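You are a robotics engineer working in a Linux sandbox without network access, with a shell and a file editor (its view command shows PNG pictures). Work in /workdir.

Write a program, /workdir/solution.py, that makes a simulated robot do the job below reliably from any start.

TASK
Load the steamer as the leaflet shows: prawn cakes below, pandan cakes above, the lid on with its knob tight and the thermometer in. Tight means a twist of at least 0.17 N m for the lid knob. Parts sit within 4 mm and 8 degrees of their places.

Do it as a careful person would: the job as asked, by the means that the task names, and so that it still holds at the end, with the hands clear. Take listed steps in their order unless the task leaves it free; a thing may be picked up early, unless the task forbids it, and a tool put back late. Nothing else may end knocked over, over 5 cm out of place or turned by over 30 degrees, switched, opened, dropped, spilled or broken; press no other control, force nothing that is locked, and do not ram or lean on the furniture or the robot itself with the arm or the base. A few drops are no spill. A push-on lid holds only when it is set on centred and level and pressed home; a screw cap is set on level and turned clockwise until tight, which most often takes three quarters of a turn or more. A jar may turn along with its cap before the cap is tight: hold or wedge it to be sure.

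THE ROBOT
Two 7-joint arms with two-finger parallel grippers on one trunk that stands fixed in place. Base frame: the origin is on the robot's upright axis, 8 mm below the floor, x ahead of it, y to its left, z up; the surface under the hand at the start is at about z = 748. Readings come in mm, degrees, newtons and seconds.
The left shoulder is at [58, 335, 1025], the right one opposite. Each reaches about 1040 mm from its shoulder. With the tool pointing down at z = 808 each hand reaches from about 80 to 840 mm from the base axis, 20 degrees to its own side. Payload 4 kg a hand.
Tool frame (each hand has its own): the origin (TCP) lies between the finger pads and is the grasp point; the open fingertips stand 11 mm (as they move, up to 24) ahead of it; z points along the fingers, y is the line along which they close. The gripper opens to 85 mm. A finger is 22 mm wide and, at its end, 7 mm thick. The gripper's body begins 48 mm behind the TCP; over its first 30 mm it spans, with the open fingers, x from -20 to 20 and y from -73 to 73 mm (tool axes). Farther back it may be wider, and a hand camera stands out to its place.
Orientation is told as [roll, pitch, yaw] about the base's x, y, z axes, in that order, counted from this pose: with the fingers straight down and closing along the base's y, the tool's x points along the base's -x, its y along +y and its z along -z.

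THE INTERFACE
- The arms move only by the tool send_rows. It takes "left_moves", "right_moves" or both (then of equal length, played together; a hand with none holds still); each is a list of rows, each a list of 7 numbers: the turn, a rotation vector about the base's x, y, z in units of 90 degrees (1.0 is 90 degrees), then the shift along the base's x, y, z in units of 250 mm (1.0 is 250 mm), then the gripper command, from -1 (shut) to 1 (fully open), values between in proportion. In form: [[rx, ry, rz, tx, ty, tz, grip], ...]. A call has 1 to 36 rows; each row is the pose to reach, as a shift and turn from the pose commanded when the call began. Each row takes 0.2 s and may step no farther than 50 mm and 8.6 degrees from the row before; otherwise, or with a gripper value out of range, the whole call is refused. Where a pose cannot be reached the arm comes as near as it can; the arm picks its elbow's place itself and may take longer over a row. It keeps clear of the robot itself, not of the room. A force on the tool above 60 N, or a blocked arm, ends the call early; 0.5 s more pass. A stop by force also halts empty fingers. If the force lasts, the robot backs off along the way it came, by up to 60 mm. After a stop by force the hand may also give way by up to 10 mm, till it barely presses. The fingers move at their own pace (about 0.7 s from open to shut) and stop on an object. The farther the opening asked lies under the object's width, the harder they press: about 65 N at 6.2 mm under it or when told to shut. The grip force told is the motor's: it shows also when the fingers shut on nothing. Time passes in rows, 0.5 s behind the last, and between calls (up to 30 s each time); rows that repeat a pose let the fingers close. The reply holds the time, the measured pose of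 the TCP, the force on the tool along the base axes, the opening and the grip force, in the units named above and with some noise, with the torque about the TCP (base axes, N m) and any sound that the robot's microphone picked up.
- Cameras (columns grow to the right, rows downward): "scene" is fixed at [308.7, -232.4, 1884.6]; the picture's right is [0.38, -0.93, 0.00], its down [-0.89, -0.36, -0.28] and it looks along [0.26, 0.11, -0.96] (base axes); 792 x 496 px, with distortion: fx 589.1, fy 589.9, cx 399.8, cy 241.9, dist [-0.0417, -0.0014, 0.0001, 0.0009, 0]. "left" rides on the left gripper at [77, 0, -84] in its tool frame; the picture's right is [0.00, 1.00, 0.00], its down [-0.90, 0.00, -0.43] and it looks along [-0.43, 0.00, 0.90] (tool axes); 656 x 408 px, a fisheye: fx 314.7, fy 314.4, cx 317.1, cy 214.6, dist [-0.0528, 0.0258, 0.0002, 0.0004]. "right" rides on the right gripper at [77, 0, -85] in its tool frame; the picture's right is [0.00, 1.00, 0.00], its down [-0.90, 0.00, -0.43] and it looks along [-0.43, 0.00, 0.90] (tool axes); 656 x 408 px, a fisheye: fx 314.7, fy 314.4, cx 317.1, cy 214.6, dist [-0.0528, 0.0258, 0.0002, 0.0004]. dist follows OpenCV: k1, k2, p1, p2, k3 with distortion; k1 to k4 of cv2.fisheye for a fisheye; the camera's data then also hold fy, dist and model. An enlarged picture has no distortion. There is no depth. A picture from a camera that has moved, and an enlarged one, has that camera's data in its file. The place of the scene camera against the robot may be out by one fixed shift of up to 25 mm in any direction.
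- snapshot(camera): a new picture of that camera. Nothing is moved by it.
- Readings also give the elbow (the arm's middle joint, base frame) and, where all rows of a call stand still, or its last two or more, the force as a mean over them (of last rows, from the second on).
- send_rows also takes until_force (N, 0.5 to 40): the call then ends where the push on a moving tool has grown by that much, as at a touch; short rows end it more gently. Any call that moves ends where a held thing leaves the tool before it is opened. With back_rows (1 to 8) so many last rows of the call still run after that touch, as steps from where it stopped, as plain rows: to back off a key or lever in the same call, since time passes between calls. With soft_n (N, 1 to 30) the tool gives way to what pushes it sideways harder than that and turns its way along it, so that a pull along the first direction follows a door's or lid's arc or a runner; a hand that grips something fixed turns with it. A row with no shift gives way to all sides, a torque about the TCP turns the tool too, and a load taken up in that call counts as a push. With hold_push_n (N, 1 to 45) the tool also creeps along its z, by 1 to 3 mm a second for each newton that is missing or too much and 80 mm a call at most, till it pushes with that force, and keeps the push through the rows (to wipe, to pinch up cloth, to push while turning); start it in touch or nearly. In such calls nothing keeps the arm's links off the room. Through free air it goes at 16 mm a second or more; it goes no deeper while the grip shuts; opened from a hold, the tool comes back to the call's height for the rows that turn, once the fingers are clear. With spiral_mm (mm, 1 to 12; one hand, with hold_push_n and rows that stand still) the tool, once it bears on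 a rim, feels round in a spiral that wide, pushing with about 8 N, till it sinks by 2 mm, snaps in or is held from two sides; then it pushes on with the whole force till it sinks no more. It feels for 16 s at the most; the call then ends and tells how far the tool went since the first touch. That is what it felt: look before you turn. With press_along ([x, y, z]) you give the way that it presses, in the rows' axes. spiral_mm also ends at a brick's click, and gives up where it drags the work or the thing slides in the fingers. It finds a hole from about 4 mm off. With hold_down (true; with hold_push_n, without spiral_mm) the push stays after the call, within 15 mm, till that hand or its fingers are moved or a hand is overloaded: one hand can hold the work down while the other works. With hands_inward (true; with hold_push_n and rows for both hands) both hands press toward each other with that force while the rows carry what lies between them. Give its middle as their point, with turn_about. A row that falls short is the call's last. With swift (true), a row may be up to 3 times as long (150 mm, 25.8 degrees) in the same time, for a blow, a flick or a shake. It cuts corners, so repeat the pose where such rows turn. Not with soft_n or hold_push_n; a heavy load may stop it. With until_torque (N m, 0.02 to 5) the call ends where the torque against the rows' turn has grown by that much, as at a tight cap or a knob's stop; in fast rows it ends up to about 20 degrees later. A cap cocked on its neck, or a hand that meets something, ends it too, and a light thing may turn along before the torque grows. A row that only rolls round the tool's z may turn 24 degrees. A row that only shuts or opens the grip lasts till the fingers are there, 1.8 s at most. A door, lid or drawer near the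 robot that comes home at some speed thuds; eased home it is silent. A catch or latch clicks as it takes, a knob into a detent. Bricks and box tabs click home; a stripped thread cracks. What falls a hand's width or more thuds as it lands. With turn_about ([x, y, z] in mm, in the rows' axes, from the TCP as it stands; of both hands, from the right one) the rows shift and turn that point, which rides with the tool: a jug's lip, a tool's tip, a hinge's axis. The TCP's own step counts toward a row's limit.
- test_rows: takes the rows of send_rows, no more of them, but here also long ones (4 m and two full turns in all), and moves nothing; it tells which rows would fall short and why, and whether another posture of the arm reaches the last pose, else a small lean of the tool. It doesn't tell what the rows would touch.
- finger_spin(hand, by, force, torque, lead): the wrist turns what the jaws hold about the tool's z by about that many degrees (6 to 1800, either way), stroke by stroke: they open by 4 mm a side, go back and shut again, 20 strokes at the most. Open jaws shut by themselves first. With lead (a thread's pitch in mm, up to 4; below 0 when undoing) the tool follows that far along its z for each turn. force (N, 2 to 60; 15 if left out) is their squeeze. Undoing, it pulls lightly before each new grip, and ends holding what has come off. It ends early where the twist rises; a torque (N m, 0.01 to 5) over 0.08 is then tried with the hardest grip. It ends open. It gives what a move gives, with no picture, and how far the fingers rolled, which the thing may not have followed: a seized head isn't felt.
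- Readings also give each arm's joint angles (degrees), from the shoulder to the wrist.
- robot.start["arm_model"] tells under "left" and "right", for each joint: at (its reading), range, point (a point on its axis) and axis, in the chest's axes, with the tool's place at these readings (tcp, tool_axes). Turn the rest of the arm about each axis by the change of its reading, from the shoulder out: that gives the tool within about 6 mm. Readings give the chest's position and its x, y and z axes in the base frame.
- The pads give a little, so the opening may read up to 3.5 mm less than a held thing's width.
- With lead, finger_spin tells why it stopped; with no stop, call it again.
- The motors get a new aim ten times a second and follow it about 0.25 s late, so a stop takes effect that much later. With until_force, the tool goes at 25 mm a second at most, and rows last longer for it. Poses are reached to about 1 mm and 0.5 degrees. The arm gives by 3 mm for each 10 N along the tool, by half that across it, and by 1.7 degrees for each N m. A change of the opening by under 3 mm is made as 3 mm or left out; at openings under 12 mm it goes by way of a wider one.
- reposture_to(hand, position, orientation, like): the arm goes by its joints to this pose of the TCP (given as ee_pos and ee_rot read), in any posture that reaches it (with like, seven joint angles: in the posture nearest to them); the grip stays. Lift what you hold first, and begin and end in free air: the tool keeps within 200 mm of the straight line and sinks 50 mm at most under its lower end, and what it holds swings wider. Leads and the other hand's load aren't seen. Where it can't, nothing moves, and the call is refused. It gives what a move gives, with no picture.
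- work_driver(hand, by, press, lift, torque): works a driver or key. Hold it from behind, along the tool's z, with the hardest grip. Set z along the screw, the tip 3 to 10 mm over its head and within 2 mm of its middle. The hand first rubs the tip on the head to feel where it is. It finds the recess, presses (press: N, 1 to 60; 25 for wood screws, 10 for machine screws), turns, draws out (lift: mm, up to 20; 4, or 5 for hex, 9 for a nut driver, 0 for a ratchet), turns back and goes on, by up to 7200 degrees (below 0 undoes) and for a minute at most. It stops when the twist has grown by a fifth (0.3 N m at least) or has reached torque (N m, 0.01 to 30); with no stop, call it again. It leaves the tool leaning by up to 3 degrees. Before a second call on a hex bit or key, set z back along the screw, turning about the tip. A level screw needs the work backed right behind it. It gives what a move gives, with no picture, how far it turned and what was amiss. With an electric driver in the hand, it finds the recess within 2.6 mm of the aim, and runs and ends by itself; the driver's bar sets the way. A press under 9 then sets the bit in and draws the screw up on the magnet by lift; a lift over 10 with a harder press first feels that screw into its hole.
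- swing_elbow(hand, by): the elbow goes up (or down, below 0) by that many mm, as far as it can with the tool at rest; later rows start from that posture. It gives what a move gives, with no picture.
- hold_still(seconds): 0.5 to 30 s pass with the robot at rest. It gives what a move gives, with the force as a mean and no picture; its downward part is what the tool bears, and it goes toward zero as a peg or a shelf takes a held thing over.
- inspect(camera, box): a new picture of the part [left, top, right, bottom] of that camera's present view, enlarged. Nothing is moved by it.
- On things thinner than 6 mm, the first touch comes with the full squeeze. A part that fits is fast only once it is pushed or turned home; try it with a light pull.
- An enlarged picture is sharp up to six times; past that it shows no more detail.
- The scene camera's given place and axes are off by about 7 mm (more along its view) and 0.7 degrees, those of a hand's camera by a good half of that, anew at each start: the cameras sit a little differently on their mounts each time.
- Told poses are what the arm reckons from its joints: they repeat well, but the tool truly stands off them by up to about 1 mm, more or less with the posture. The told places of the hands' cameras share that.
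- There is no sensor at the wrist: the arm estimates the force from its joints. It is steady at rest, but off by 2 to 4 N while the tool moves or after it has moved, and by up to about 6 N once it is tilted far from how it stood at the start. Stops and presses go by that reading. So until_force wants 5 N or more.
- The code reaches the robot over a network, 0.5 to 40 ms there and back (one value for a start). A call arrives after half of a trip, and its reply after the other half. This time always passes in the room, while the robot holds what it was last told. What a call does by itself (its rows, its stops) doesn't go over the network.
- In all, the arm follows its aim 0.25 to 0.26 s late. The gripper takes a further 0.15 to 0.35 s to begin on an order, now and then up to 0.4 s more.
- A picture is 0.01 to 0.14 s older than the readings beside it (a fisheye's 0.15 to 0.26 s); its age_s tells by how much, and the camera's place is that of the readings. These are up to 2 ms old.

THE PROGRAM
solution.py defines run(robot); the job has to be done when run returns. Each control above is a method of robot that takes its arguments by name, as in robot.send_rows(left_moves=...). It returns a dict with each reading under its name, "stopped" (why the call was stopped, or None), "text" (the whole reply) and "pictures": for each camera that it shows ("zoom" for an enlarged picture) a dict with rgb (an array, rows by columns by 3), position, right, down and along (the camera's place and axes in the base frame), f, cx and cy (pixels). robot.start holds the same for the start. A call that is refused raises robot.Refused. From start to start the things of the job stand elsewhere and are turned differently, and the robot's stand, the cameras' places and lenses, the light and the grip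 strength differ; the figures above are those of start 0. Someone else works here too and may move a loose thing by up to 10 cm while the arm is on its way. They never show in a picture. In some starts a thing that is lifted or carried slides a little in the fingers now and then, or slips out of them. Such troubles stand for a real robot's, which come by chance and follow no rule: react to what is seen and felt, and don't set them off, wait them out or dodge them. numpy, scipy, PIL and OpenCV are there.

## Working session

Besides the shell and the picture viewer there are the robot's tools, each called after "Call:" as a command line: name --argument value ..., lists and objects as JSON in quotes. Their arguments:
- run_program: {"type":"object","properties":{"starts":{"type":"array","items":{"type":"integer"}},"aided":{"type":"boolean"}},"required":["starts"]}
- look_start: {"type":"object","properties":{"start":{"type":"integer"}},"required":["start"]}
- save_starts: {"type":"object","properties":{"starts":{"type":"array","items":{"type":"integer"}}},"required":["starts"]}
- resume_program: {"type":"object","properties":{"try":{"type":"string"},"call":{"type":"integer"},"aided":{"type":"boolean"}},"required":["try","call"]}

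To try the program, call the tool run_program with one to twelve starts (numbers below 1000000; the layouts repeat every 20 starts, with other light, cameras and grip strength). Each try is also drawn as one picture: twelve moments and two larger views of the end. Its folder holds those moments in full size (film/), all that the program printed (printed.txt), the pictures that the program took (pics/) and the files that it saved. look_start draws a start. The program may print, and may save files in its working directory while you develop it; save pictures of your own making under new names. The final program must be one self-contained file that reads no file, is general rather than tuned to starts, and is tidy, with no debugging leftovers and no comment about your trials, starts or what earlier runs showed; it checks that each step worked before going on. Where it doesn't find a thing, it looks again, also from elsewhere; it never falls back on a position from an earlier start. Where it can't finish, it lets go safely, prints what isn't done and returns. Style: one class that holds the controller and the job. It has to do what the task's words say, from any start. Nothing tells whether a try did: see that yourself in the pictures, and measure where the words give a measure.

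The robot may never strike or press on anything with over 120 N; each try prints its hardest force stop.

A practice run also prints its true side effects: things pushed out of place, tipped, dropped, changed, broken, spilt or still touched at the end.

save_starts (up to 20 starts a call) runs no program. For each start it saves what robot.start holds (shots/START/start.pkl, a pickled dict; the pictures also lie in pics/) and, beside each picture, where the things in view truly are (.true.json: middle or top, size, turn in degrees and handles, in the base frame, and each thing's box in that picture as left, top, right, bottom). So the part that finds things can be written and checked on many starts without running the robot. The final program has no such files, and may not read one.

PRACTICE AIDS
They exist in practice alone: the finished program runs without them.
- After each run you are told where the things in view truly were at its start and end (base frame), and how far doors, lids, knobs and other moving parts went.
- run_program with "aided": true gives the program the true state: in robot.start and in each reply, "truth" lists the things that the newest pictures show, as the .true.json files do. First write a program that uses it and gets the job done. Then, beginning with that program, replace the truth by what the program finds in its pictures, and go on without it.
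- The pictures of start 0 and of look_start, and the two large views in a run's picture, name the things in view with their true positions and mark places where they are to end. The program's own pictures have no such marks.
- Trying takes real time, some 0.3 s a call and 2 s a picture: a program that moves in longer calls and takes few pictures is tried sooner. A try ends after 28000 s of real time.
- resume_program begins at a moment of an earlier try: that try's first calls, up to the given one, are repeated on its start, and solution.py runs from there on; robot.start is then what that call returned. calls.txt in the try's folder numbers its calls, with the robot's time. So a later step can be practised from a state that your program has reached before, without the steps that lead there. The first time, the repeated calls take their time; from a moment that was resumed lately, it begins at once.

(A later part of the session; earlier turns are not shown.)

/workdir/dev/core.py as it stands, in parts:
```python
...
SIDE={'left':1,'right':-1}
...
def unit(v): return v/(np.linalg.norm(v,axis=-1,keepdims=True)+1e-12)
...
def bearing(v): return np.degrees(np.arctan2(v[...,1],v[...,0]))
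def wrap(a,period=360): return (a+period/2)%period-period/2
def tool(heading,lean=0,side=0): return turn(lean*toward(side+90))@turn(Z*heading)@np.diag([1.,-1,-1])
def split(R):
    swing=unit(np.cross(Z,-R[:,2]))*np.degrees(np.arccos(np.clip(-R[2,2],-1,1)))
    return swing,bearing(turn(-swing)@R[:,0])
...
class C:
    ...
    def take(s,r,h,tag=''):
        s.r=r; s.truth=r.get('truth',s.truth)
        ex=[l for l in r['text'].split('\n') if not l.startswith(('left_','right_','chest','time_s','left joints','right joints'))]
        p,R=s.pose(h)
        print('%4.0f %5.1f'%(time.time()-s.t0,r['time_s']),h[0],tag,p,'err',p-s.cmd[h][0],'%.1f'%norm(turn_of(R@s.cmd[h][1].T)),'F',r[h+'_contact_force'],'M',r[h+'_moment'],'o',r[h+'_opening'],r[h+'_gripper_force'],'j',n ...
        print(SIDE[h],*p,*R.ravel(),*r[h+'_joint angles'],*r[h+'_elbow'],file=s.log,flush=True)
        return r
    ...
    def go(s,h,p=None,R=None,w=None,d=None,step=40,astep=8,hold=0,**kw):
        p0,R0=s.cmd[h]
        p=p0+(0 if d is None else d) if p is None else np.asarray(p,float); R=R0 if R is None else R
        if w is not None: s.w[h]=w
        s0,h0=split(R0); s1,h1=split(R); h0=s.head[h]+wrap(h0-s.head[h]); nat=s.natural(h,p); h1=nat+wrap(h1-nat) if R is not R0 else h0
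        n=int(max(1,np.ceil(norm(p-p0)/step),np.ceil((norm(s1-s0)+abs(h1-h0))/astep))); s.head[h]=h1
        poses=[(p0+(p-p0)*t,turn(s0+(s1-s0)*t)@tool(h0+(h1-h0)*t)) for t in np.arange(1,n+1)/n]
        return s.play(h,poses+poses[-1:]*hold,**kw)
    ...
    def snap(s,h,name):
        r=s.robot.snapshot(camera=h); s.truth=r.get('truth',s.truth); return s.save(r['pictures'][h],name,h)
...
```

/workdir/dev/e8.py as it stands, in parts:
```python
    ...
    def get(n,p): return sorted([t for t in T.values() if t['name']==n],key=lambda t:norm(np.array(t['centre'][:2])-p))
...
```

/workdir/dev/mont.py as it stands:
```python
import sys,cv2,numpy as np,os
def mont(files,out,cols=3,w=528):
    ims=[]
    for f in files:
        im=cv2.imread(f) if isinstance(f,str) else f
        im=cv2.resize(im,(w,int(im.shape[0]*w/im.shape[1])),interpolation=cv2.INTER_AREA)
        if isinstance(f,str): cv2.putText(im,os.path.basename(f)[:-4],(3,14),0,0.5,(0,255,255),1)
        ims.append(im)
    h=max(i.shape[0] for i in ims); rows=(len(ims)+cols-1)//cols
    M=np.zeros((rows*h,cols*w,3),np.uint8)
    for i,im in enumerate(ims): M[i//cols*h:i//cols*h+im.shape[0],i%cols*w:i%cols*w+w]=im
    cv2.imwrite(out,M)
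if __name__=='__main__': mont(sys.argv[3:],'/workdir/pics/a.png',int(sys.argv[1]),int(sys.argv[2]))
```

View /workdir/pics/a.png

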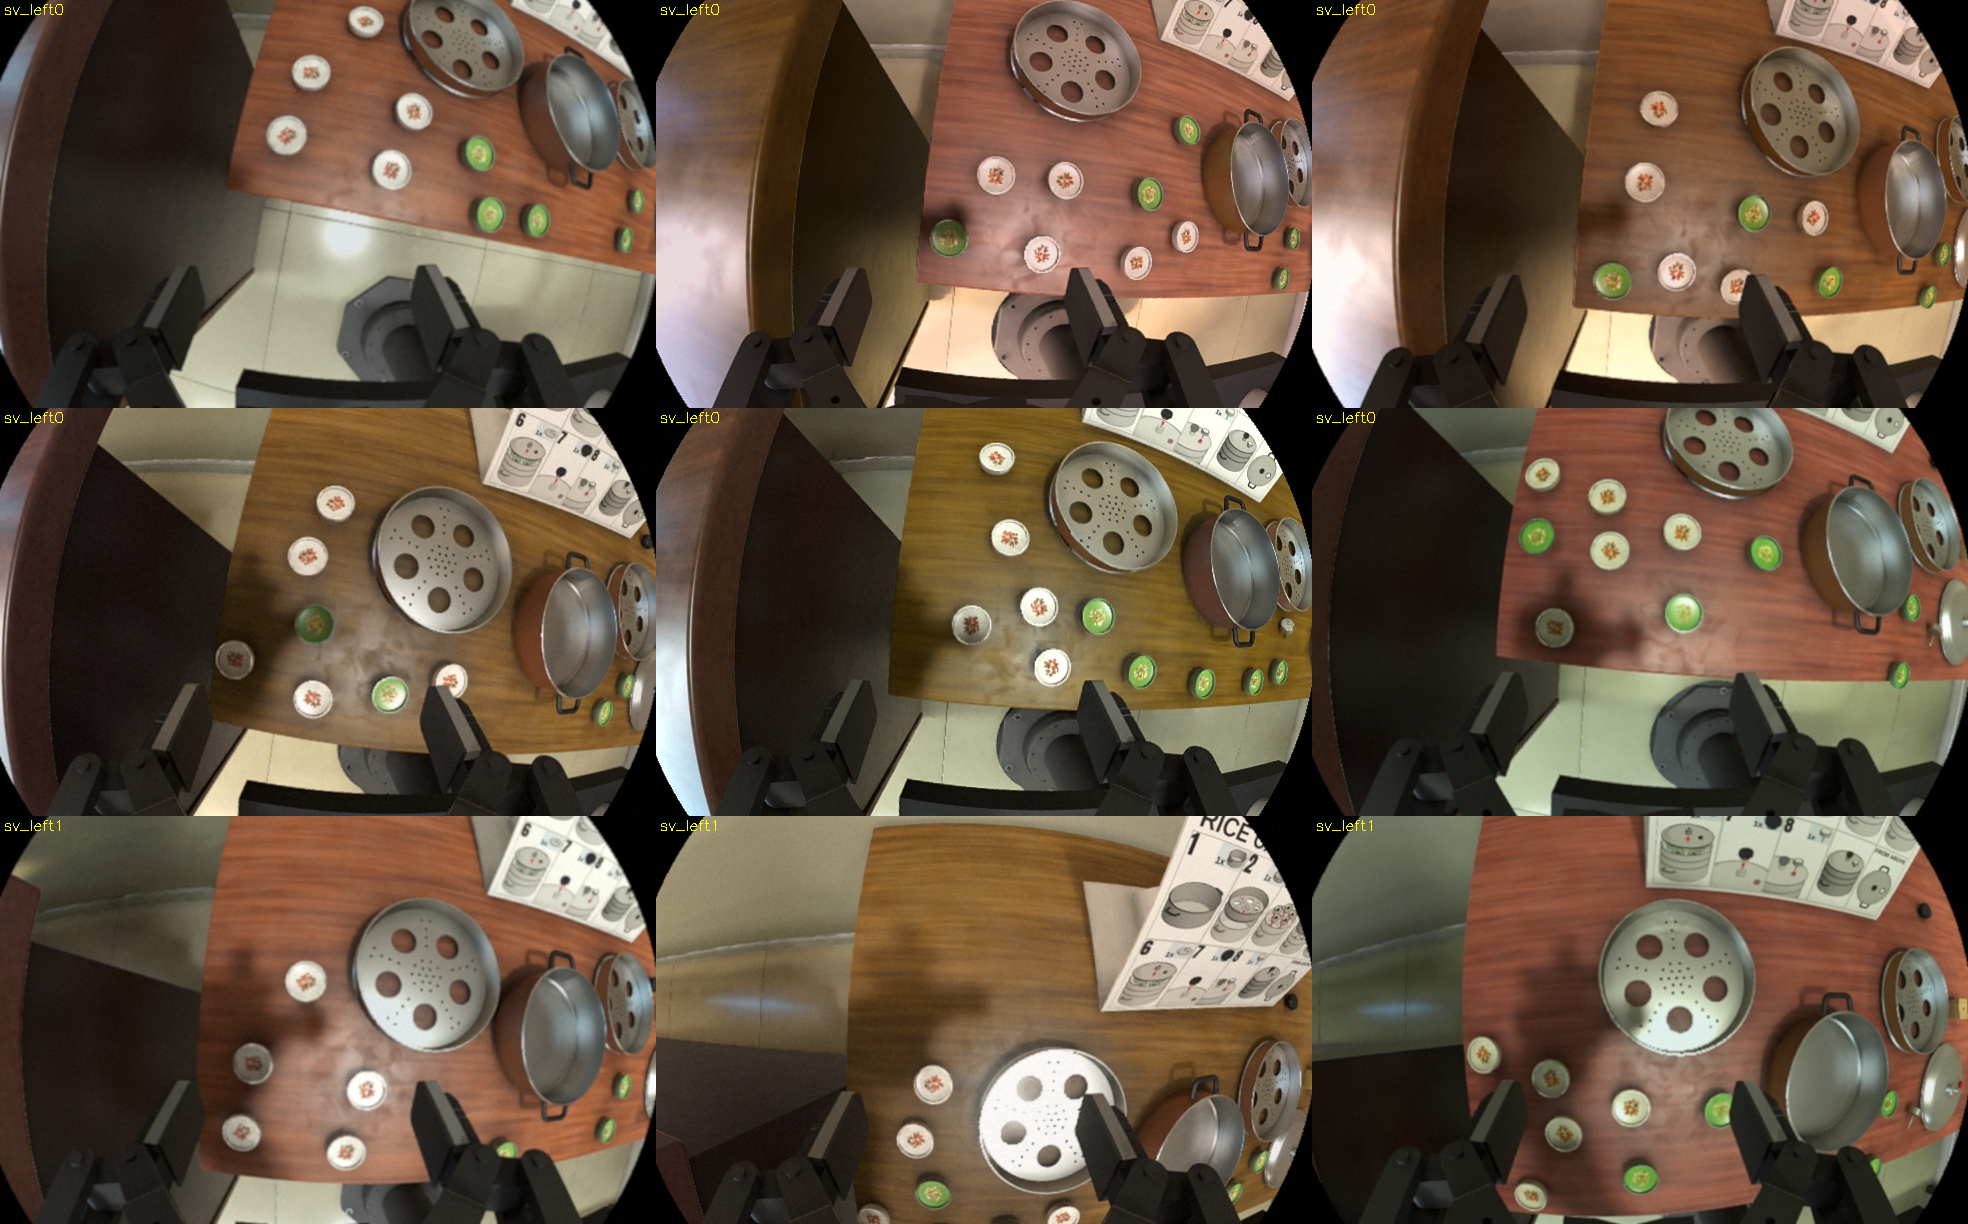

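```bash
cd /workdir && cat > dev/util.py <<'E'
import sys; sys.path.insert(0,'/workdir/dev')
from core import *
from mont import mont
import glob
def load(f): return pickle.load(open(f if f.endswith('.pkl') else f+'.pkl','rb'))
def ray(pic,u):
    u=np.asarray(u,float); a=(u[...,0:1]-pic['cx'])/pic['f']; b=(u[...,1:2]-pic['cy'])/pic.get('fy',pic['f'])
    if pic.get('model')=='fisheye':
        r=np.hypot(a,b); t=r.copy(); k=pic['dist']
        for i in range(20): t=r/(1+k[0]*t**2+k[1]*t**4+k[2]*t**6+k[3]*t**8)
        return pic['along']*np.cos(t)+np.sin(t)/r*(a*pic['right']+b*pic['down'])
    return unit(pic['along']+a*pic['right']+b*pic['down'])
def onplane(pic,u,z):
    d=ray(pic,u); return pic['position']+d*(z-pic['position'][2])/d[...,2:3]
E
python3 dev/mont.py 3 656 runs/014_start101/sv_left{0,1,2}.png shots/1/pics/000_left.png shots/201/pics/000_left.png shots/18/pics/000_left.png shots/19/pics/000_left.png shots/8/pics/000_left.png runs/014_start101/film.png; ls runs/014_start101/film
```

```text
00_0s.png
01_6s.png
02_17s.png
03_22s.png
04_35s.png
05_40s.png
06_53s.png
07_59s.png
08_71s.png
09_76s.png
10_89s.png
11_92s.png
```

View /workdir/pics/a.png

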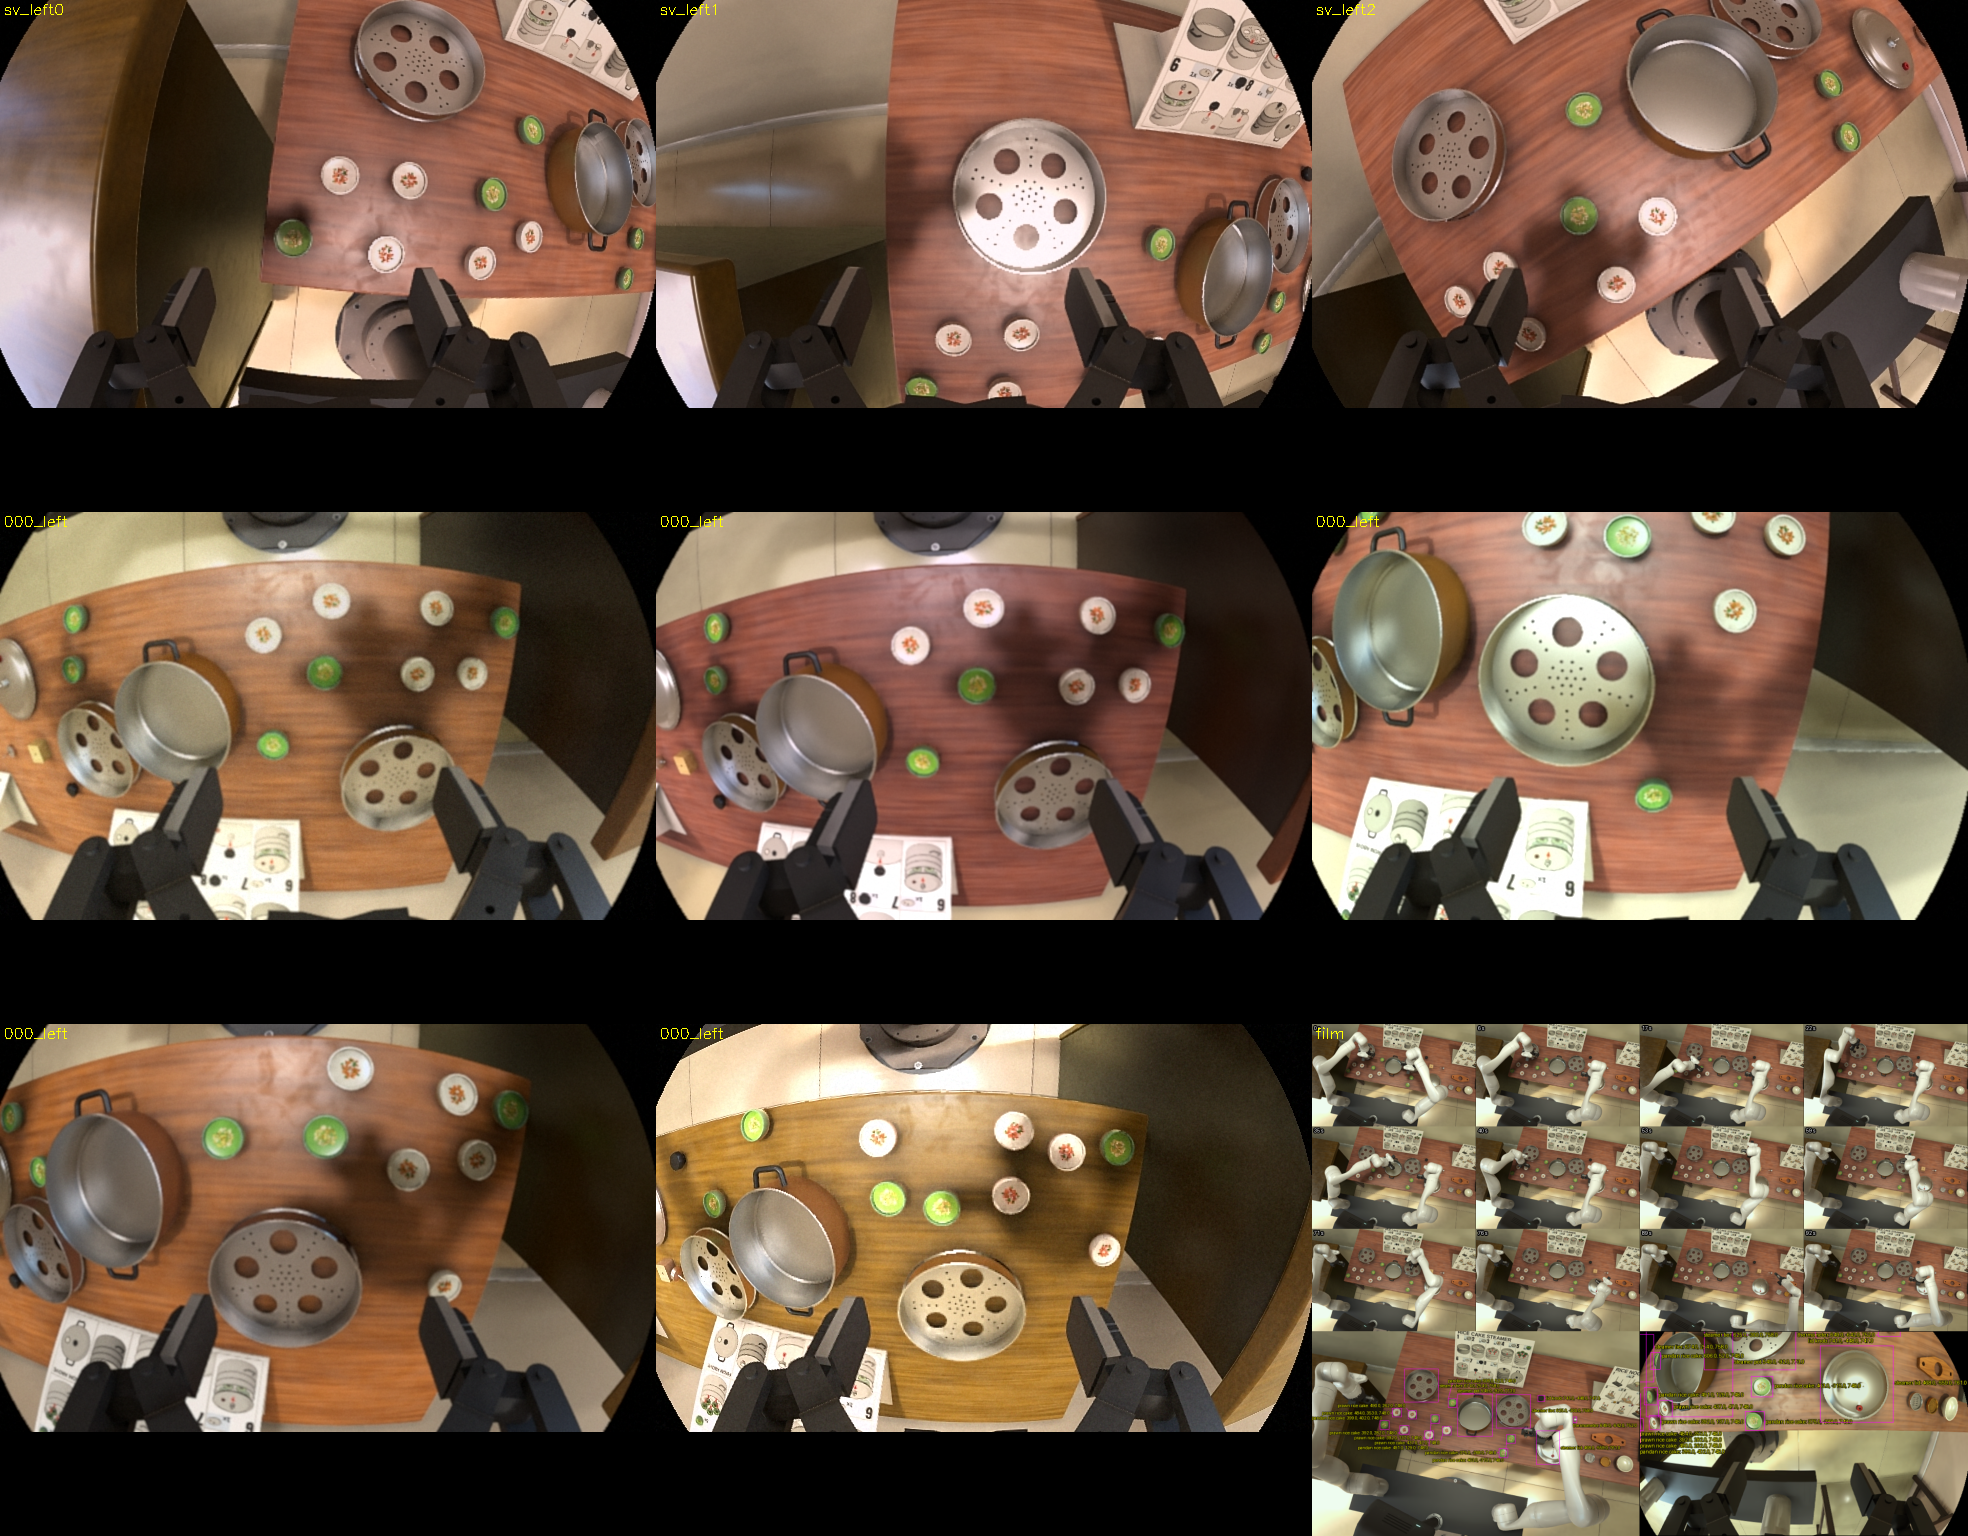

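```bash
cd /workdir && python3 - <<'E'
import sys; sys.path.insert(0,'dev')
from util import *
a=load('runs/014_start101/sv_left0'); b=load('runs/014_start101/sv_left1')
for z in(950,1000,1020,1040,1060,1080):
    print(z,onplane(a,[[93,300],[97,200],[120,80]],z)[:,:2].ravel(),onplane(b,[[56,263],[67,400]],z)[:,:2].ravel())
print('table edge',onplane(a,[[262,280],[275,120],[293,5]],735)[:,:2].ravel())
# leaflet corners
print(onplane(b,[[480,127],[650,148]],735)[:,:2].ravel())
import collections
D=np.vstack([np.loadtxt(f) for f in glob.glob('runs/01[34]*/joints.txt')])
for d in D[::6]:
    sg=d[0]; p=d[1:4]; R=d[4:13].reshape(3,3); j=d[13:20]; e=d[20:23]
    S=np.array([60,330*sg,1025]); W=p-310*R[:,2]; ax=unit(W-S); up=unit(Z-ax*ax[2]); out=np.cross(up,ax)*sg
    sw=np.degrees(np.arctan2((e-S)@out,(e-S)@up)); s,h=split(R)
    print(int(sg),p,'lean',s[:2],'head %.0f'%wrap(h-bearing(W-S)),'swivel %.0f'%sw,j.round(),e.round())
E
```

```text
950 [343.8 547.1 422.4 545.3 516.6 545.3] [611.4 551.  467.5 580.4]
1000 [367.3 503.5 425.2 502.1 494.6 502.2] [622.4 492.9 516.4 514.6]
1020 [376.7 486.  426.3 484.9 485.8 484.9] [626.8 469.7 536.  488.2]
1040 [386.1 468.6 427.4 467.7 477.  467.7] [631.2 446.4 555.6 461.9]
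1060 [395.5 451.2 428.5 450.4 468.2 450.4] [635.6 423.2 575.1 435.5]
1080 [404.9 433.7 429.7 433.2 459.3 433.2] [640.  399.9 594.7 409.2]
table edge [334.7 442.3 548.7 451.6 748.4 456.8]
[ 778.7   89.5  804.4 -455.1]
-1 [ 427.  -383.5 1048.6] lean [ 0.2 -0. ] head 24 swivel 7 [-28.  11. -23.  95.   4.  75.  20.] [ 123. -370. 1439.]
1 [582.  162.  965.6] lean [ -7.8 -23.7] head -1 swivel 15 [ -4.  25. -30. 101.  24.  35. -20.] [ 231.  349. 1409.]
1 [490.6 -50.  991.7] lean [-16.5 -18.8] head -0 swivel 18 [ 18.  27. -35.  93.  26.  42. -21.] [ 240.  279. 1402.]
1 [422.2 230.6 916.5] lean [ -6.9 -24.1] head -1 swivel 6 [-12.   8. -30. 134.  18.  14. -18.] [ 116.  349. 1441.]
-1 [ 650.8 -550.2 1031.3] lean [ -8.2 -23.6] head 1 swivel 10 [-30.  29. -16.  77.  10.  50.  -7.] [ 232. -438. 1394.]
-1 [ 647.7 -314.8  851.4] lean [0.  0.1] head 74 swivel 32 [-16.  54. -38.  69.  32.  68.  53.] [ 380. -431. 1278.]
-1 [ 579.9 -576.1  834.4] lean [ 0.3 -0.1] head 1 swivel 16 [-35.  49. -18.  74.  16.  59. -10.] [ 315. -516. 1303.]
-1 [ 419.5 -399.5 1050.7] lean [-0.  -0.1] head 11 swivel 42 [-67.  30. -86.  95.  30.  84. -22.] [ 132. -524. 1391.]
1 [ 433.8   97.2 1031.6] lean [-13.5 -21.1] head -1 swivel 3 [  8.   4. -25. 111.   3.  40.  -2.] [  89.  332. 1445.]
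1 [676.2 241.  914.2] lean [-0.3 -0. ] head -74 swivel 21 [ -1.  51. -23.  55.  18.  77.  64.] [ 386.  344. 1291.]
1 [462.8 143.5 919. ] lean [-10.7 -22.5] head -0 swivel 3 [ 18.  14.  -8. 124.   6.  17.  -6.] [ 161.  303. 1432.]
-1 [ 649.9 -550.7 1031.8] lean [ -8.4 -23.3] head 1 swivel 12 [-32.  29. -19.  77.  13.  50.  -8.] [ 230. -444. 1392.]
-1 [ 628.5 -287.6  854.3] lean [-0.1  0. ] head 74 swivel 36 [-17.  53. -44.  74.  37.  67.  49.] [ 377. -433. 1282.]
-1 [ 708.3 -443.9  978.8] lean [ -3.9 -24.5] head 1 swivel 18 [-25.  37. -26.  76.  23.  46. -15.] [ 284. -441. 1364.]
-1 [565.4 -28.7 913.2] lean [ 0.1 -0. ] head -145 swivel -20 [  44.   46.   29.   66.  -21.   73. -131.] [ 280. -123. 1317.]
-1 [ 486.9 -208.   778.3] lean [ 10.3 -33.5] head 2 swivel 10 [  4.  42. -14. 140. -10. -37.  15.] [ 338. -314. 1341.]
1 [ 482.9 -240.4  979.8] lean [-38.6  10.3] head 113 swivel 16 [  30.   48.  -18.   60.  -26.   57. -104.] [ 333.  177. 1306.]
1 [615.3 -54.7 924.2] lean [0.2 0.2] head 9 swivel 17 [ 31.  60. -14.  31.  12.  90. -13.] [ 375.  145. 1234.]
1 [615.8 -55.4 900.7] lean [ 0.  -0.2] head 9 swivel 19 [ 30.  61. -17.  35.  15.  85. -14.] [ 379.  151. 1233.]
1 [615.6 -55.  913.7] lean [-0.1 -0.3] head 9 swivel 18 [ 30.  60. -16.  34.  14.  87. -14.] [ 376.  151. 1237.]
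1 [ 410.7  357.7 1034.3] lean [  2.7 -21.9] head -17 swivel -3 [-25.  -7. -18. 120.  -3.  45.  22.] [   7.  312. 1442.]
1 [566.3 269.4 854.3] lean [-24.3   5.5] head -20 swivel 31 [-28.  50. -39.  83.   6.  59.   9.] [ 341.  488. 1296.]
1 [468.6  -2.9 965.8] lean [0.1 0. ] head -0 swivel 26 [ 19.  38. -37.  75.  23.  74. -17.] [ 306.  253. 1357.]
1 [431.9 383.  919.9] lean [ 0.  -0.1] head -1 swivel 12 [-30.  20. -28. 110.  12.  52. -11.] [ 182.  407. 1420.]
-1 [ 507.3 -246.7  971.8] lean [  4.9 -24.5] head 1 swivel 4 [ -3.  11. -15. 116.   6.  29.  -4.] [ 135. -340. 1439.]
-1 [ 348.5 -385.8  984.5] lean [ -4.3 -24.7] head 2 swivel -5 [-29. -14. -12. 136. -10.  33.  14.] [ -35. -284. 1432.]
-1 [ 401.8 -565.9  843.7] lean [-0.2  0.1] head 1 swivel 6 [-41.  30.  -9. 109.   7.  41.  -6.] [ 216. -472. 1389.]
1 [ 403.6  350.8 1035.3] lean [  2.4 -22. ] head -16 swivel -1 [-11.  -9.  -7. 121.  -0.  46.  18.] [  -3.  323. 1441.]
1 [648.3 246.6 852.8] lean [-24.4   5.7] head -17 swivel 23 [-15.  56. -25.  62.  -4.  70.  14.] [ 395.  427. 1260.]
1 [564.7 -28.9 964.3] lean [-0.1  0.1] head -0 swivel 17 [ 28.  48. -18.  50.  13.  84.  -6.] [ 338.  186. 1306.]
1 [460.1 223.3 920. ] lean [ 0. -0.] head -1 swivel 8 [  3.  23. -16. 103.   8.  54.  -6.] [ 225.  326. 1412.]
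-1 [ 594.3 -258.8  970.4] lean [  3.3 -24.6] head 1 swivel 7 [ -4.  21. -15. 102.  11.  33.  -8.] [ 208. -346. 1418.]
-1 [ 455.1 -490.5  983.1] lean [ -9.2 -23.5] head 1 swivel 2 [-30.   5.  -8. 120.   1.  30.   0.] [  90. -354. 1444.]
-1 [ 456.6 -264.5  918. ] lean [  4.4 -24.8] head 1 swivel 4 [ -6.  10. -17. 130.  11.  15. -10.] [ 133. -343. 1439.]
-1 [ 420.2 -400.1 1049.5] lean [0.1 0.3] head 11 swivel -0 [-5.  9.  7. 96. -1. 75. 12.] [ 124. -341. 1441.]
1 [718.3 279.2 855.4] lean [-0.1  0. ] head 73 swivel -47 [ 22.  64.  54.  49. -47.  84. -53.] [ 417.  198. 1204.]
1 [575.   46.4 904.5] lean [0.  0.1] head -0 swivel -37 [ 51.  51.  49.  68. -37.  77.  24.] [ 272.   79. 1288.]
1 [543.4 209.  840.5] lean [0.2 0.3] head -0 swivel -33 [ 43.  46.  49.  94. -39.  60.  33.] [ 289.  127. 1314.]
-1 [ 399.7 -469.6 1030.9] lean [ -9.2 -23.4] head 1 swivel 2 [-15.  -7.   7. 122.   1.  40.   0.] [  10. -322. 1442.]
-1 [ 698.7 -185.7  916.7] lean [ 0.1 -0.1] head 74 swivel 18 [  7.  56. -17.  43.  14.  83.  68.] [ 405. -293. 1263.]
-1 [ 444.1 -223.2  924.4] lean [  6.9 -24.1] head 1 swivel 2 [ 10.   8.  -5. 130.   2.  16.  -0.] [ 121. -324. 1441.]
-1 [ 420.2 -400.7 1050.3] lean [ 0.2 -0. ] head 11 swivel 4 [-24.   9. -15.  96.   2.  75.   9.] [ 119. -362. 1440.]
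1 [726.  196.3 865.8] lean [ 0.3 -0.1] head 74 swivel -51 [-157.  -67. -126.   37.  -48.   89.  -56.] [ 412.  164. 1185.]
1 [ 612.6   -4.4 1067.7] lean [-13.  -21.4] head -0 swivel -90 [-117.  -61.  -73.   68.  -85.   96.   41.] [ 222.   -5. 1221.]
1 [537.9 166.4 931.7] lean [ 0. -0.] head -0 swivel -85 [-125.  -67.  -80.   83.  -68.  102.   51.] [ 275.    4. 1182.]
-1 [ 665.2 -267.9  982.2] lean [  3.  -24.8] head 1 swivel 15 [-11.  30. -25.  87.  20.  41. -15.] [ 263. -375. 1391.]
-1 [ 491.8 -494.6  996. ] lean [ -8.6 -23.6] head 1 swivel 4 [-36.   9. -16. 112.   5.  33.  -3.] [ 111. -373. 1440.]
-1 [ 691.3 -492.3  857.5] lean [-12.1 -50.7] head 1 swivel -6 [ -8.  42.  10. 115.  12. -30. -15.] [ 341. -374. 1335.]
```

```bash
cd /workdir && cat > dev/e9.py <<'E'
def run(robot):
    import sys; sys.stdout=open('log.txt','w',1); b=C(robot)
    for h in SIDE:
        print(b.r[h+'_joint angles'],b.r[h+'_elbow'])
        try: b.take(robot.swing_elbow(hand=h,by=150),h,'swing'); print(b.r[h+'_elbow'])
        except robot.Refused as e: print('REF',e)
    b.go('right',[450,-400,1050],tool(0))
    h='left'
    b.go(h,[450,100,1100],tool(-30))
    b.go(h,[450,150,1150],tool(-90,0,0),hold=1); b.snap(h,'a')
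    b.go(h,[450,200,1200],tool(-90,45,-90),hold=1); b.snap(h,'b')
    b.go(h,[600,200,1150],tool(-50,45,-50),hold=1); b.snap(h,'c')
    b.go(h,[450,250,1050],tool(-10))
    h='right'
    b.go(h,[500,-400,1100],tool(80,35,80),hold=1); b.snap(h,'d')
    b.go(h,[650,-300,1050],tool(0,80,180),hold=1); b.snap(h,'e')
    b.go(h,[450,-400,1050],tool(0))
    for h in SIDE:
        for by in(40,150,150):
            try: b.take(robot.swing_elbow(hand=h,by=by),h,'swing'); print(b.r[h+'_elbow'])
            except robot.Refused as e: print('REF',e)
        b.go(h,d=Z*20)
E
cat dev/core.py dev/e9.py > solution.py
```

```text
(no output)
```

Call:
run_program --starts '[102,14]' --aided true

```text
start 102: the program ran to its end; ended at 43 s after 25 calls; force stops 0; side effects: none; picture: runs/018_start102/film.png
truly, at the start (base frame, mm): steamer pot middle [514.0, -71.0, 770.0], turned -88.0 degrees; steamer tier middle [611.0, 151.0, 755.0], turned -92.0 degrees; prawn rice cake middle [368.0, 314.0, 745.0], turned -99.0 degrees; prawn rice cake middle [459.0, 124.0, 745.0], turned 18.0 degrees; prawn rice cake middle [356.0, 230.0, 745.0], turned -112.0 degrees; prawn rice cake middle [473.0, 367.0, 745.0], turned 57.0 degrees; prawn rice cake middle [569.0, 360.0, 745.0], turned 87.0 degrees; steamer tier middle [644.0, -328.0, 755.0], turned -88.0 degrees; pandan rice cake middle [369.0, 74.0, 745.0], turned 21.0 degrees; pandan rice cake middle [453.0, 222.0, 745.0], turned -45.0 degrees; pandan rice cake middle [347.0, 391.0, 745.0], turned -62.0 degrees; pandan rice cake middle [432.0, -267.0, 745.0], turned 175.0 degrees; pandan rice cake middle [343.0, -233.0, 745.0], turned -25.0 degrees; steamer lid middle [455.0, -437.0, 758.0], turned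 -88.0 degrees; thermometer middle [724.0, -460.0, 742.0], turned 102.0 degrees; lid knob middle [580.0, -576.0, 744.0], turned 25.0 degrees
truly, at the end (base frame, mm): steamer pot middle [514.0, -71.0, 770.0], turned -88.0 degrees; steamer tier middle [611.0, 151.0, 755.0], turned -92.0 degrees; prawn rice cake middle [368.0, 314.0, 745.0], turned -99.0 degrees; prawn rice cake middle [459.0, 124.0, 745.0], turned 18.0 degrees; prawn rice cake middle [356.0, 230.0, 745.0], turned -112.0 degrees; prawn rice cake middle [473.0, 367.0, 745.0], turned 57.0 degrees; prawn rice cake middle [569.0, 360.0, 745.0], turned 87.0 degrees; steamer tier middle [644.0, -328.0, 755.0], turned -88.0 degrees; pandan rice cake middle [369.0, 74.0, 745.0], turned 21.0 degrees; pandan rice cake middle [453.0, 222.0, 745.0], turned -45.0 degrees; pandan rice cake middle [347.0, 391.0, 745.0], turned -62.0 degrees; pandan rice cake middle [432.0, -267.0, 745.0], turned 175.0 degrees; pandan rice cake middle [343.0, -233.0, 745.0], turned -25.0 degrees; steamer lid middle [455.0, -437.0, 758.0], turned -88.0 degrees; thermometer middle [724.0, -460.0, 742.0], turned 102.0 degrees; lid knob middle [580.0, -576.0, 744.0], turned 25.0 degrees

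start 14: the program ran to its end; ended at 43 s after 25 calls; force stops 0; side effects: none; picture: runs/018_start14/film.png
truly, at the start (base frame, mm): steamer pot middle [575.0, 102.0, 769.0], turned -84.0 degrees; steamer tier middle [619.0, 325.0, 754.0], turned 92.0 degrees; prawn rice cake middle [368.0, 564.0, 744.0], turned 77.0 degrees; prawn rice cake middle [373.0, 384.0, 744.0], turned -93.0 degrees; prawn rice cake middle [587.0, 483.0, 744.0], turned 110.0 degrees; prawn rice cake middle [455.0, 404.0, 744.0], turned -68.0 degrees; prawn rice cake middle [474.0, 524.0, 744.0], turned -81.0 degrees; steamer tier middle [645.0, -107.0, 754.0], turned -85.0 degrees; pandan rice cake middle [448.0, 257.0, 744.0], turned -81.0 degrees; pandan rice cake middle [358.0, 175.0, 744.0], turned 127.0 degrees; pandan rice cake middle [471.0, 332.0, 744.0], turned -85.0 degrees; pandan rice cake middle [453.0, -81.0, 744.0], turned -87.0 degrees; pandan rice cake middle [421.0, -175.0, 744.0], turned -4.0 degrees; steamer lid middle [506.0, -341.0, 757.0], turned 12.0 degrees; thermometer middle [503.0, -186.0, 741.0], turned 153.0 degrees; lid knob middle [801.0, -309.0, 743.0], turned 111.0 degrees
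truly, at the end (base frame, mm): steamer pot middle [575.0, 102.0, 769.0], turned -84.0 degrees; steamer tier middle [619.0, 325.0, 754.0], turned 92.0 degrees; prawn rice cake middle [368.0, 564.0, 744.0], turned 77.0 degrees; prawn rice cake middle [373.0, 384.0, 744.0], turned -93.0 degrees; prawn rice cake middle [587.0, 483.0, 744.0], turned 110.0 degrees; prawn rice cake middle [455.0, 404.0, 744.0], turned -68.0 degrees; prawn rice cake middle [474.0, 524.0, 744.0], turned -81.0 degrees; steamer tier middle [645.0, -107.0, 754.0], turned -85.0 degrees; pandan rice cake middle [448.0, 257.0, 744.0], turned -81.0 degrees; pandan rice cake middle [358.0, 175.0, 744.0], turned 127.0 degrees; pandan rice cake middle [471.0, 332.0, 744.0], turned -85.0 degrees; pandan rice cake middle [453.0, -81.0, 744.0], turned -87.0 degrees; pandan rice cake middle [421.0, -175.0, 744.0], turned -4.0 degrees; steamer lid middle [506.0, -341.0, 757.0], turned 12.0 degrees; thermometer middle [503.0, -186.0, 741.0], turned 153.0 degrees; lid knob middle [801.0, -309.0, 743.0], turned 111.0 degrees
```

```bash
cd /workdir && cut -c1-260 runs/*_start102/log.txt runs/*_start14/log.txt | sed 's/ F \[.* j / j /'; R=$(ls -d runs/*_start102 | tail -1); python3 dev/mont.py 3 656 $R/{a,b,c,d,e}.png runs/*_start14/c.png
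```

```text
[-15.6, 25.7, -46.5, 79.1, 18.4, 83.0, 149.8] [229.2, 384.9, 1406.0]
   1   2.1 l swing [ 495.6  221.8 1060.3] err [-0.1 -0.1  0. ] 0.1 j [  8  20  -9  80   3  81 164]  ['left hand out of reach, approached as far as the arm can: row 1']
[200.9, 316.8, 1421.1]
[-20.1, 32.4, -60.3, 80.7, 28.0, 82.7, 140.3] [265.0, -413.9, 1383.1]
   2   3.7 r swing [ 501.6 -210.  1036.8] err [0.  0.1 0.1] 0.0 j [ -7  25 -34  81  14  78 152]  ['right hand out of reach, approached as far as the arm can: row 1']
[231.0, -358.1, 1408.0]
   4   8.4 r  [ 454.4 -383.7 1048.7] err [-0.1 -0.2 -0.1] 0.3 j [-8 13 -1 92  0 76 23]  
   5   9.3 r  [ 449.9 -399.8 1050. ] err [-0.1  0.2  0. ] 0.3 j [-8 12  2 92  0 76 11]  
   8  13.6 l  [ 450.1  100.3 1100. ] err [0.1 0.3 0. ] 0.4 j [41 19 16 74 -5 88  4]  
   9  15.9 l  [ 449.7  150.3 1150.7] err [-0.3  0.3  0.7] 0.2 j [29 16  6 69 -2 95 67]  
  12  17.9 l  [ 450.   200.1 1200.1] err [0.  0.1 0.1] 0.3 j [ 55  31  28  55  28 118  70]  
  14  19.3 l  [ 471.7  199.7 1193.1] err [-128.3   -0.3   43.1] 34.5 j [ 61  41  60  48   9 117  83]  ['left hand out of reach, approached as far as the arm can: row 2 (row 2: joint 6 at its end (1 is at the 
  17  22.1 l  [ 321.8  249.4 1092.8] err [-128.2   -0.6   42.8] 34.1 j [137  19 118 108   7  78  15]  
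  19  25.8 r  [ 500.2 -399.5 1100. ] err [0.2 0.5 0. ] 0.2 j [  6  25 -10  75  35  96  63]  
  24  32.2 r  [ 650.1 -300.1 1050.2] err [ 0.1 -0.1  0.2] 0.2 j [ -20   31  -35  134  166   65 -158]  
  27  36.1 r  [ 449.6 -400.1 1050.4] err [-0.4 -0.1  0.4] 0.4 j [  10   13   25   92  175  -76 -164]  
  28  37.5 l swing [ 322.   250.4 1093.3] err [-128.     0.4   43.3] 34.2 j [154  10 126 107  16  80   3]  ['left hand out of reach, approached as far as the arm can: row 1']
[-5.0, 282.1, 1438.0]
  29  38.3 l swing [ 322.   250.4 1093.3] err [-128.     0.4   43.3] 34.2 j [154  10 126 107  16  80   3]  ['left hand out of reach, approached as far as the arm can: row 1']
[-5.0, 282.1, 1438.0]
  29  39.1 l swing [ 322.   250.4 1093.4] err [-128.     0.4   43.4] 34.2 j [154  10 126 107  16  80   3]  ['left hand out of reach, approached as far as the arm can: row 1']
[-5.0, 282.1, 1438.0]
  30  39.8 l  [ 321.9  250.4 1113.4] err [-128.1    0.4   43.4] 34.3 j [150  12 125 104  14  83   8]  
  30  40.6 r swing [ 449.9 -399.7 1050. ] err [-0.1  0.3  0. ] 0.3 j [  10   13   25   92  175  -76 -164]  ['right hand out of reach, approached as far as the arm can: row 1']
[155.1, -320.1, 1435.0]
  30  41.4 r swing [ 449.9 -399.7 1050. ] err [-0.1  0.3  0. ] 0.3 j [   9   13   25   92  175  -76 -164]  ['right hand out of reach, approached as far as the arm can: row 1']
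[155.1, -320.1, 1435.0]
  31  42.2 r swing [ 449.9 -399.7 1050. ] err [-0.1  0.3  0. ] 0.3 j [   9   13   25   92  175  -76 -164]  ['right hand out of reach, approached as far as the arm can: row 1']
[155.1, -320.1, 1435.0]
  31  42.9 r  [ 449.7 -399.6 1069.8] err [-0.3  0.4 -0.2] 0.2 j [  15   12   31   90  174  -80 -163]  
[119.7, -41.5, 76.0, 96.4, 40.1, 94.3, 135.4] [204.8, 563.1, 1344.1]
   1   2.6 l swing [ 424.9  339.3 1063. ] err [ 0.3 -0.2  0.2] 0.1 j [131 -11 127  96   9  78 174]  ['left hand out of reach, approached as far as the arm can: row 1']
[119.1, 375.0, 1438.8]
[11.1, 35.4, -28.6, 70.3, 16.4, 78.2, 141.6] [298.3, -290.1, 1370.0]
   2   3.8 r swing [535.2 -92.8 997.4] err [0.  0.  0.1] 0.0 j [ 17  34 -17  71  10  77 146]  ['right hand out of reach, approached as far as the arm can: row 1']
[282.9, -268.0, 1376.1]
   4   8.5 r  [ 457.5 -373.5 1045.7] err [ 0.1 -0.2  0.3] 0.1 j [ 9 13 20 92 -5 76 27]  
   5   9.4 r  [ 449.9 -400.2 1050.1] err [-0.1 -0.2  0.1] 0.2 j [ 8 13 23 92 -5 76 16]  
   8  13.7 l  [ 450.    99.7 1099.7] err [ 0.  -0.3 -0.3] 0.4 j [173 -27 120  74  24  91 -19]  
   9  16.1 l  [ 449.9  150.4 1149.4] err [-0.1  0.4 -0.6] 0.1 j [159 -31 100  70  31 102  39]  
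  11  17.2 l  [ 449.6  168.4 1167.8] err [ -0.4 -31.6 -32.2] 28.8 j [175 -32 108  62  42 117  39]  ['left hand out of reach, approached as far as the arm can: row 3 (row 3: joint 1, 6 at its end (1 is at th
  13  18.1 l  [ 473.7  170.4 1158. ] err [-126.3  -29.6    8. ] 45.1 j [175 -36 108  59  44 117  34]  ['left hand out of reach, approached as far as the arm can: row 2 (row 2: joint 1, 6 at its end (1 is at th
  16  21.1 l  [ 324.6  220.9 1058.4] err [-125.4  -29.1    8.4] 45.3 j [ 98 -24  27 130  47  71 -49]  
  18  24.9 r  [ 500.6 -400.4 1100.3] err [ 0.6 -0.4  0.3] 0.1 j [18 24 10 76 29 92 69]  
  22  31.6 r  [ 649.7 -300.3 1050.4] err [-0.3 -0.3  0.4] 0.3 j [ -10   28  -22  134  168   63 -166]  
  26  35.4 r  [ 449.5 -400.2 1050.7] err [-0.5 -0.2  0.7] 0.2 j [  10   13   25   92  175  -76 -164]  
  27  36.6 l swing [ 324.5  220.5 1058.3] err [-125.5  -29.5    8.3] 45.3 j [ 86 -22  20 130  44  66 -44]  ['left hand out of reach, approached as far as the arm can: row 1']
[56.0, 486.0, 1415.1]
  27  38.0 l swing [ 323.6  220.3 1058.3] err [-126.4  -29.7    8.3] 45.3 j [ 68 -20   9 130  39  60 -36]  ['left hand out of reach, approached as far as the arm can: row 1']
[9.9, 463.9, 1421.0]
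  28  38.8 l swing [ 323.7  220.3 1058.3] err [-126.3  -29.7    8.3] 45.3 j [ 68 -20   9 130  39  60 -36]  ['left hand out of reach, approached as far as the arm can: row 1']
[9.9, 463.9, 1421.0]
  29  39.5 l  [ 323.4  220.3 1078.6] err [-126.6  -29.7    8.6] 45.2 j [ 68 -21   8 126  38  64 -33]  
  29  40.4 r swing [ 449.7 -400.  1050.3] err [-0.3  0.   0.3] 0.2 j [   9   13   25   92  175  -76 -164]  ['right hand out of reach, approached as far as the arm can: row 1']
[155.0, -320.0, 1435.0]
  29  41.2 r swing [ 449.7 -400.  1050.3] err [-0.3  0.   0.3] 0.2 j [   9   13   25   92  175  -76 -164]  ['right hand out of reach, approached as far as the arm can: row 1']
[155.0, -320.0, 1435.0]
  30  42.0 r swing [ 449.7 -400.  1050.3] err [-0.3  0.   0.3] 0.2 j [   9   13   25   92  175  -76 -164]  ['right hand out of reach, approached as far as the arm can: row 1']
[155.0, -320.0, 1435.0]
  30  42.7 r  [ 449.1 -400.5 1070.2] err [-0.9 -0.5  0.2] 0.2 j [  14   12   31   90  174  -80 -163]  
```

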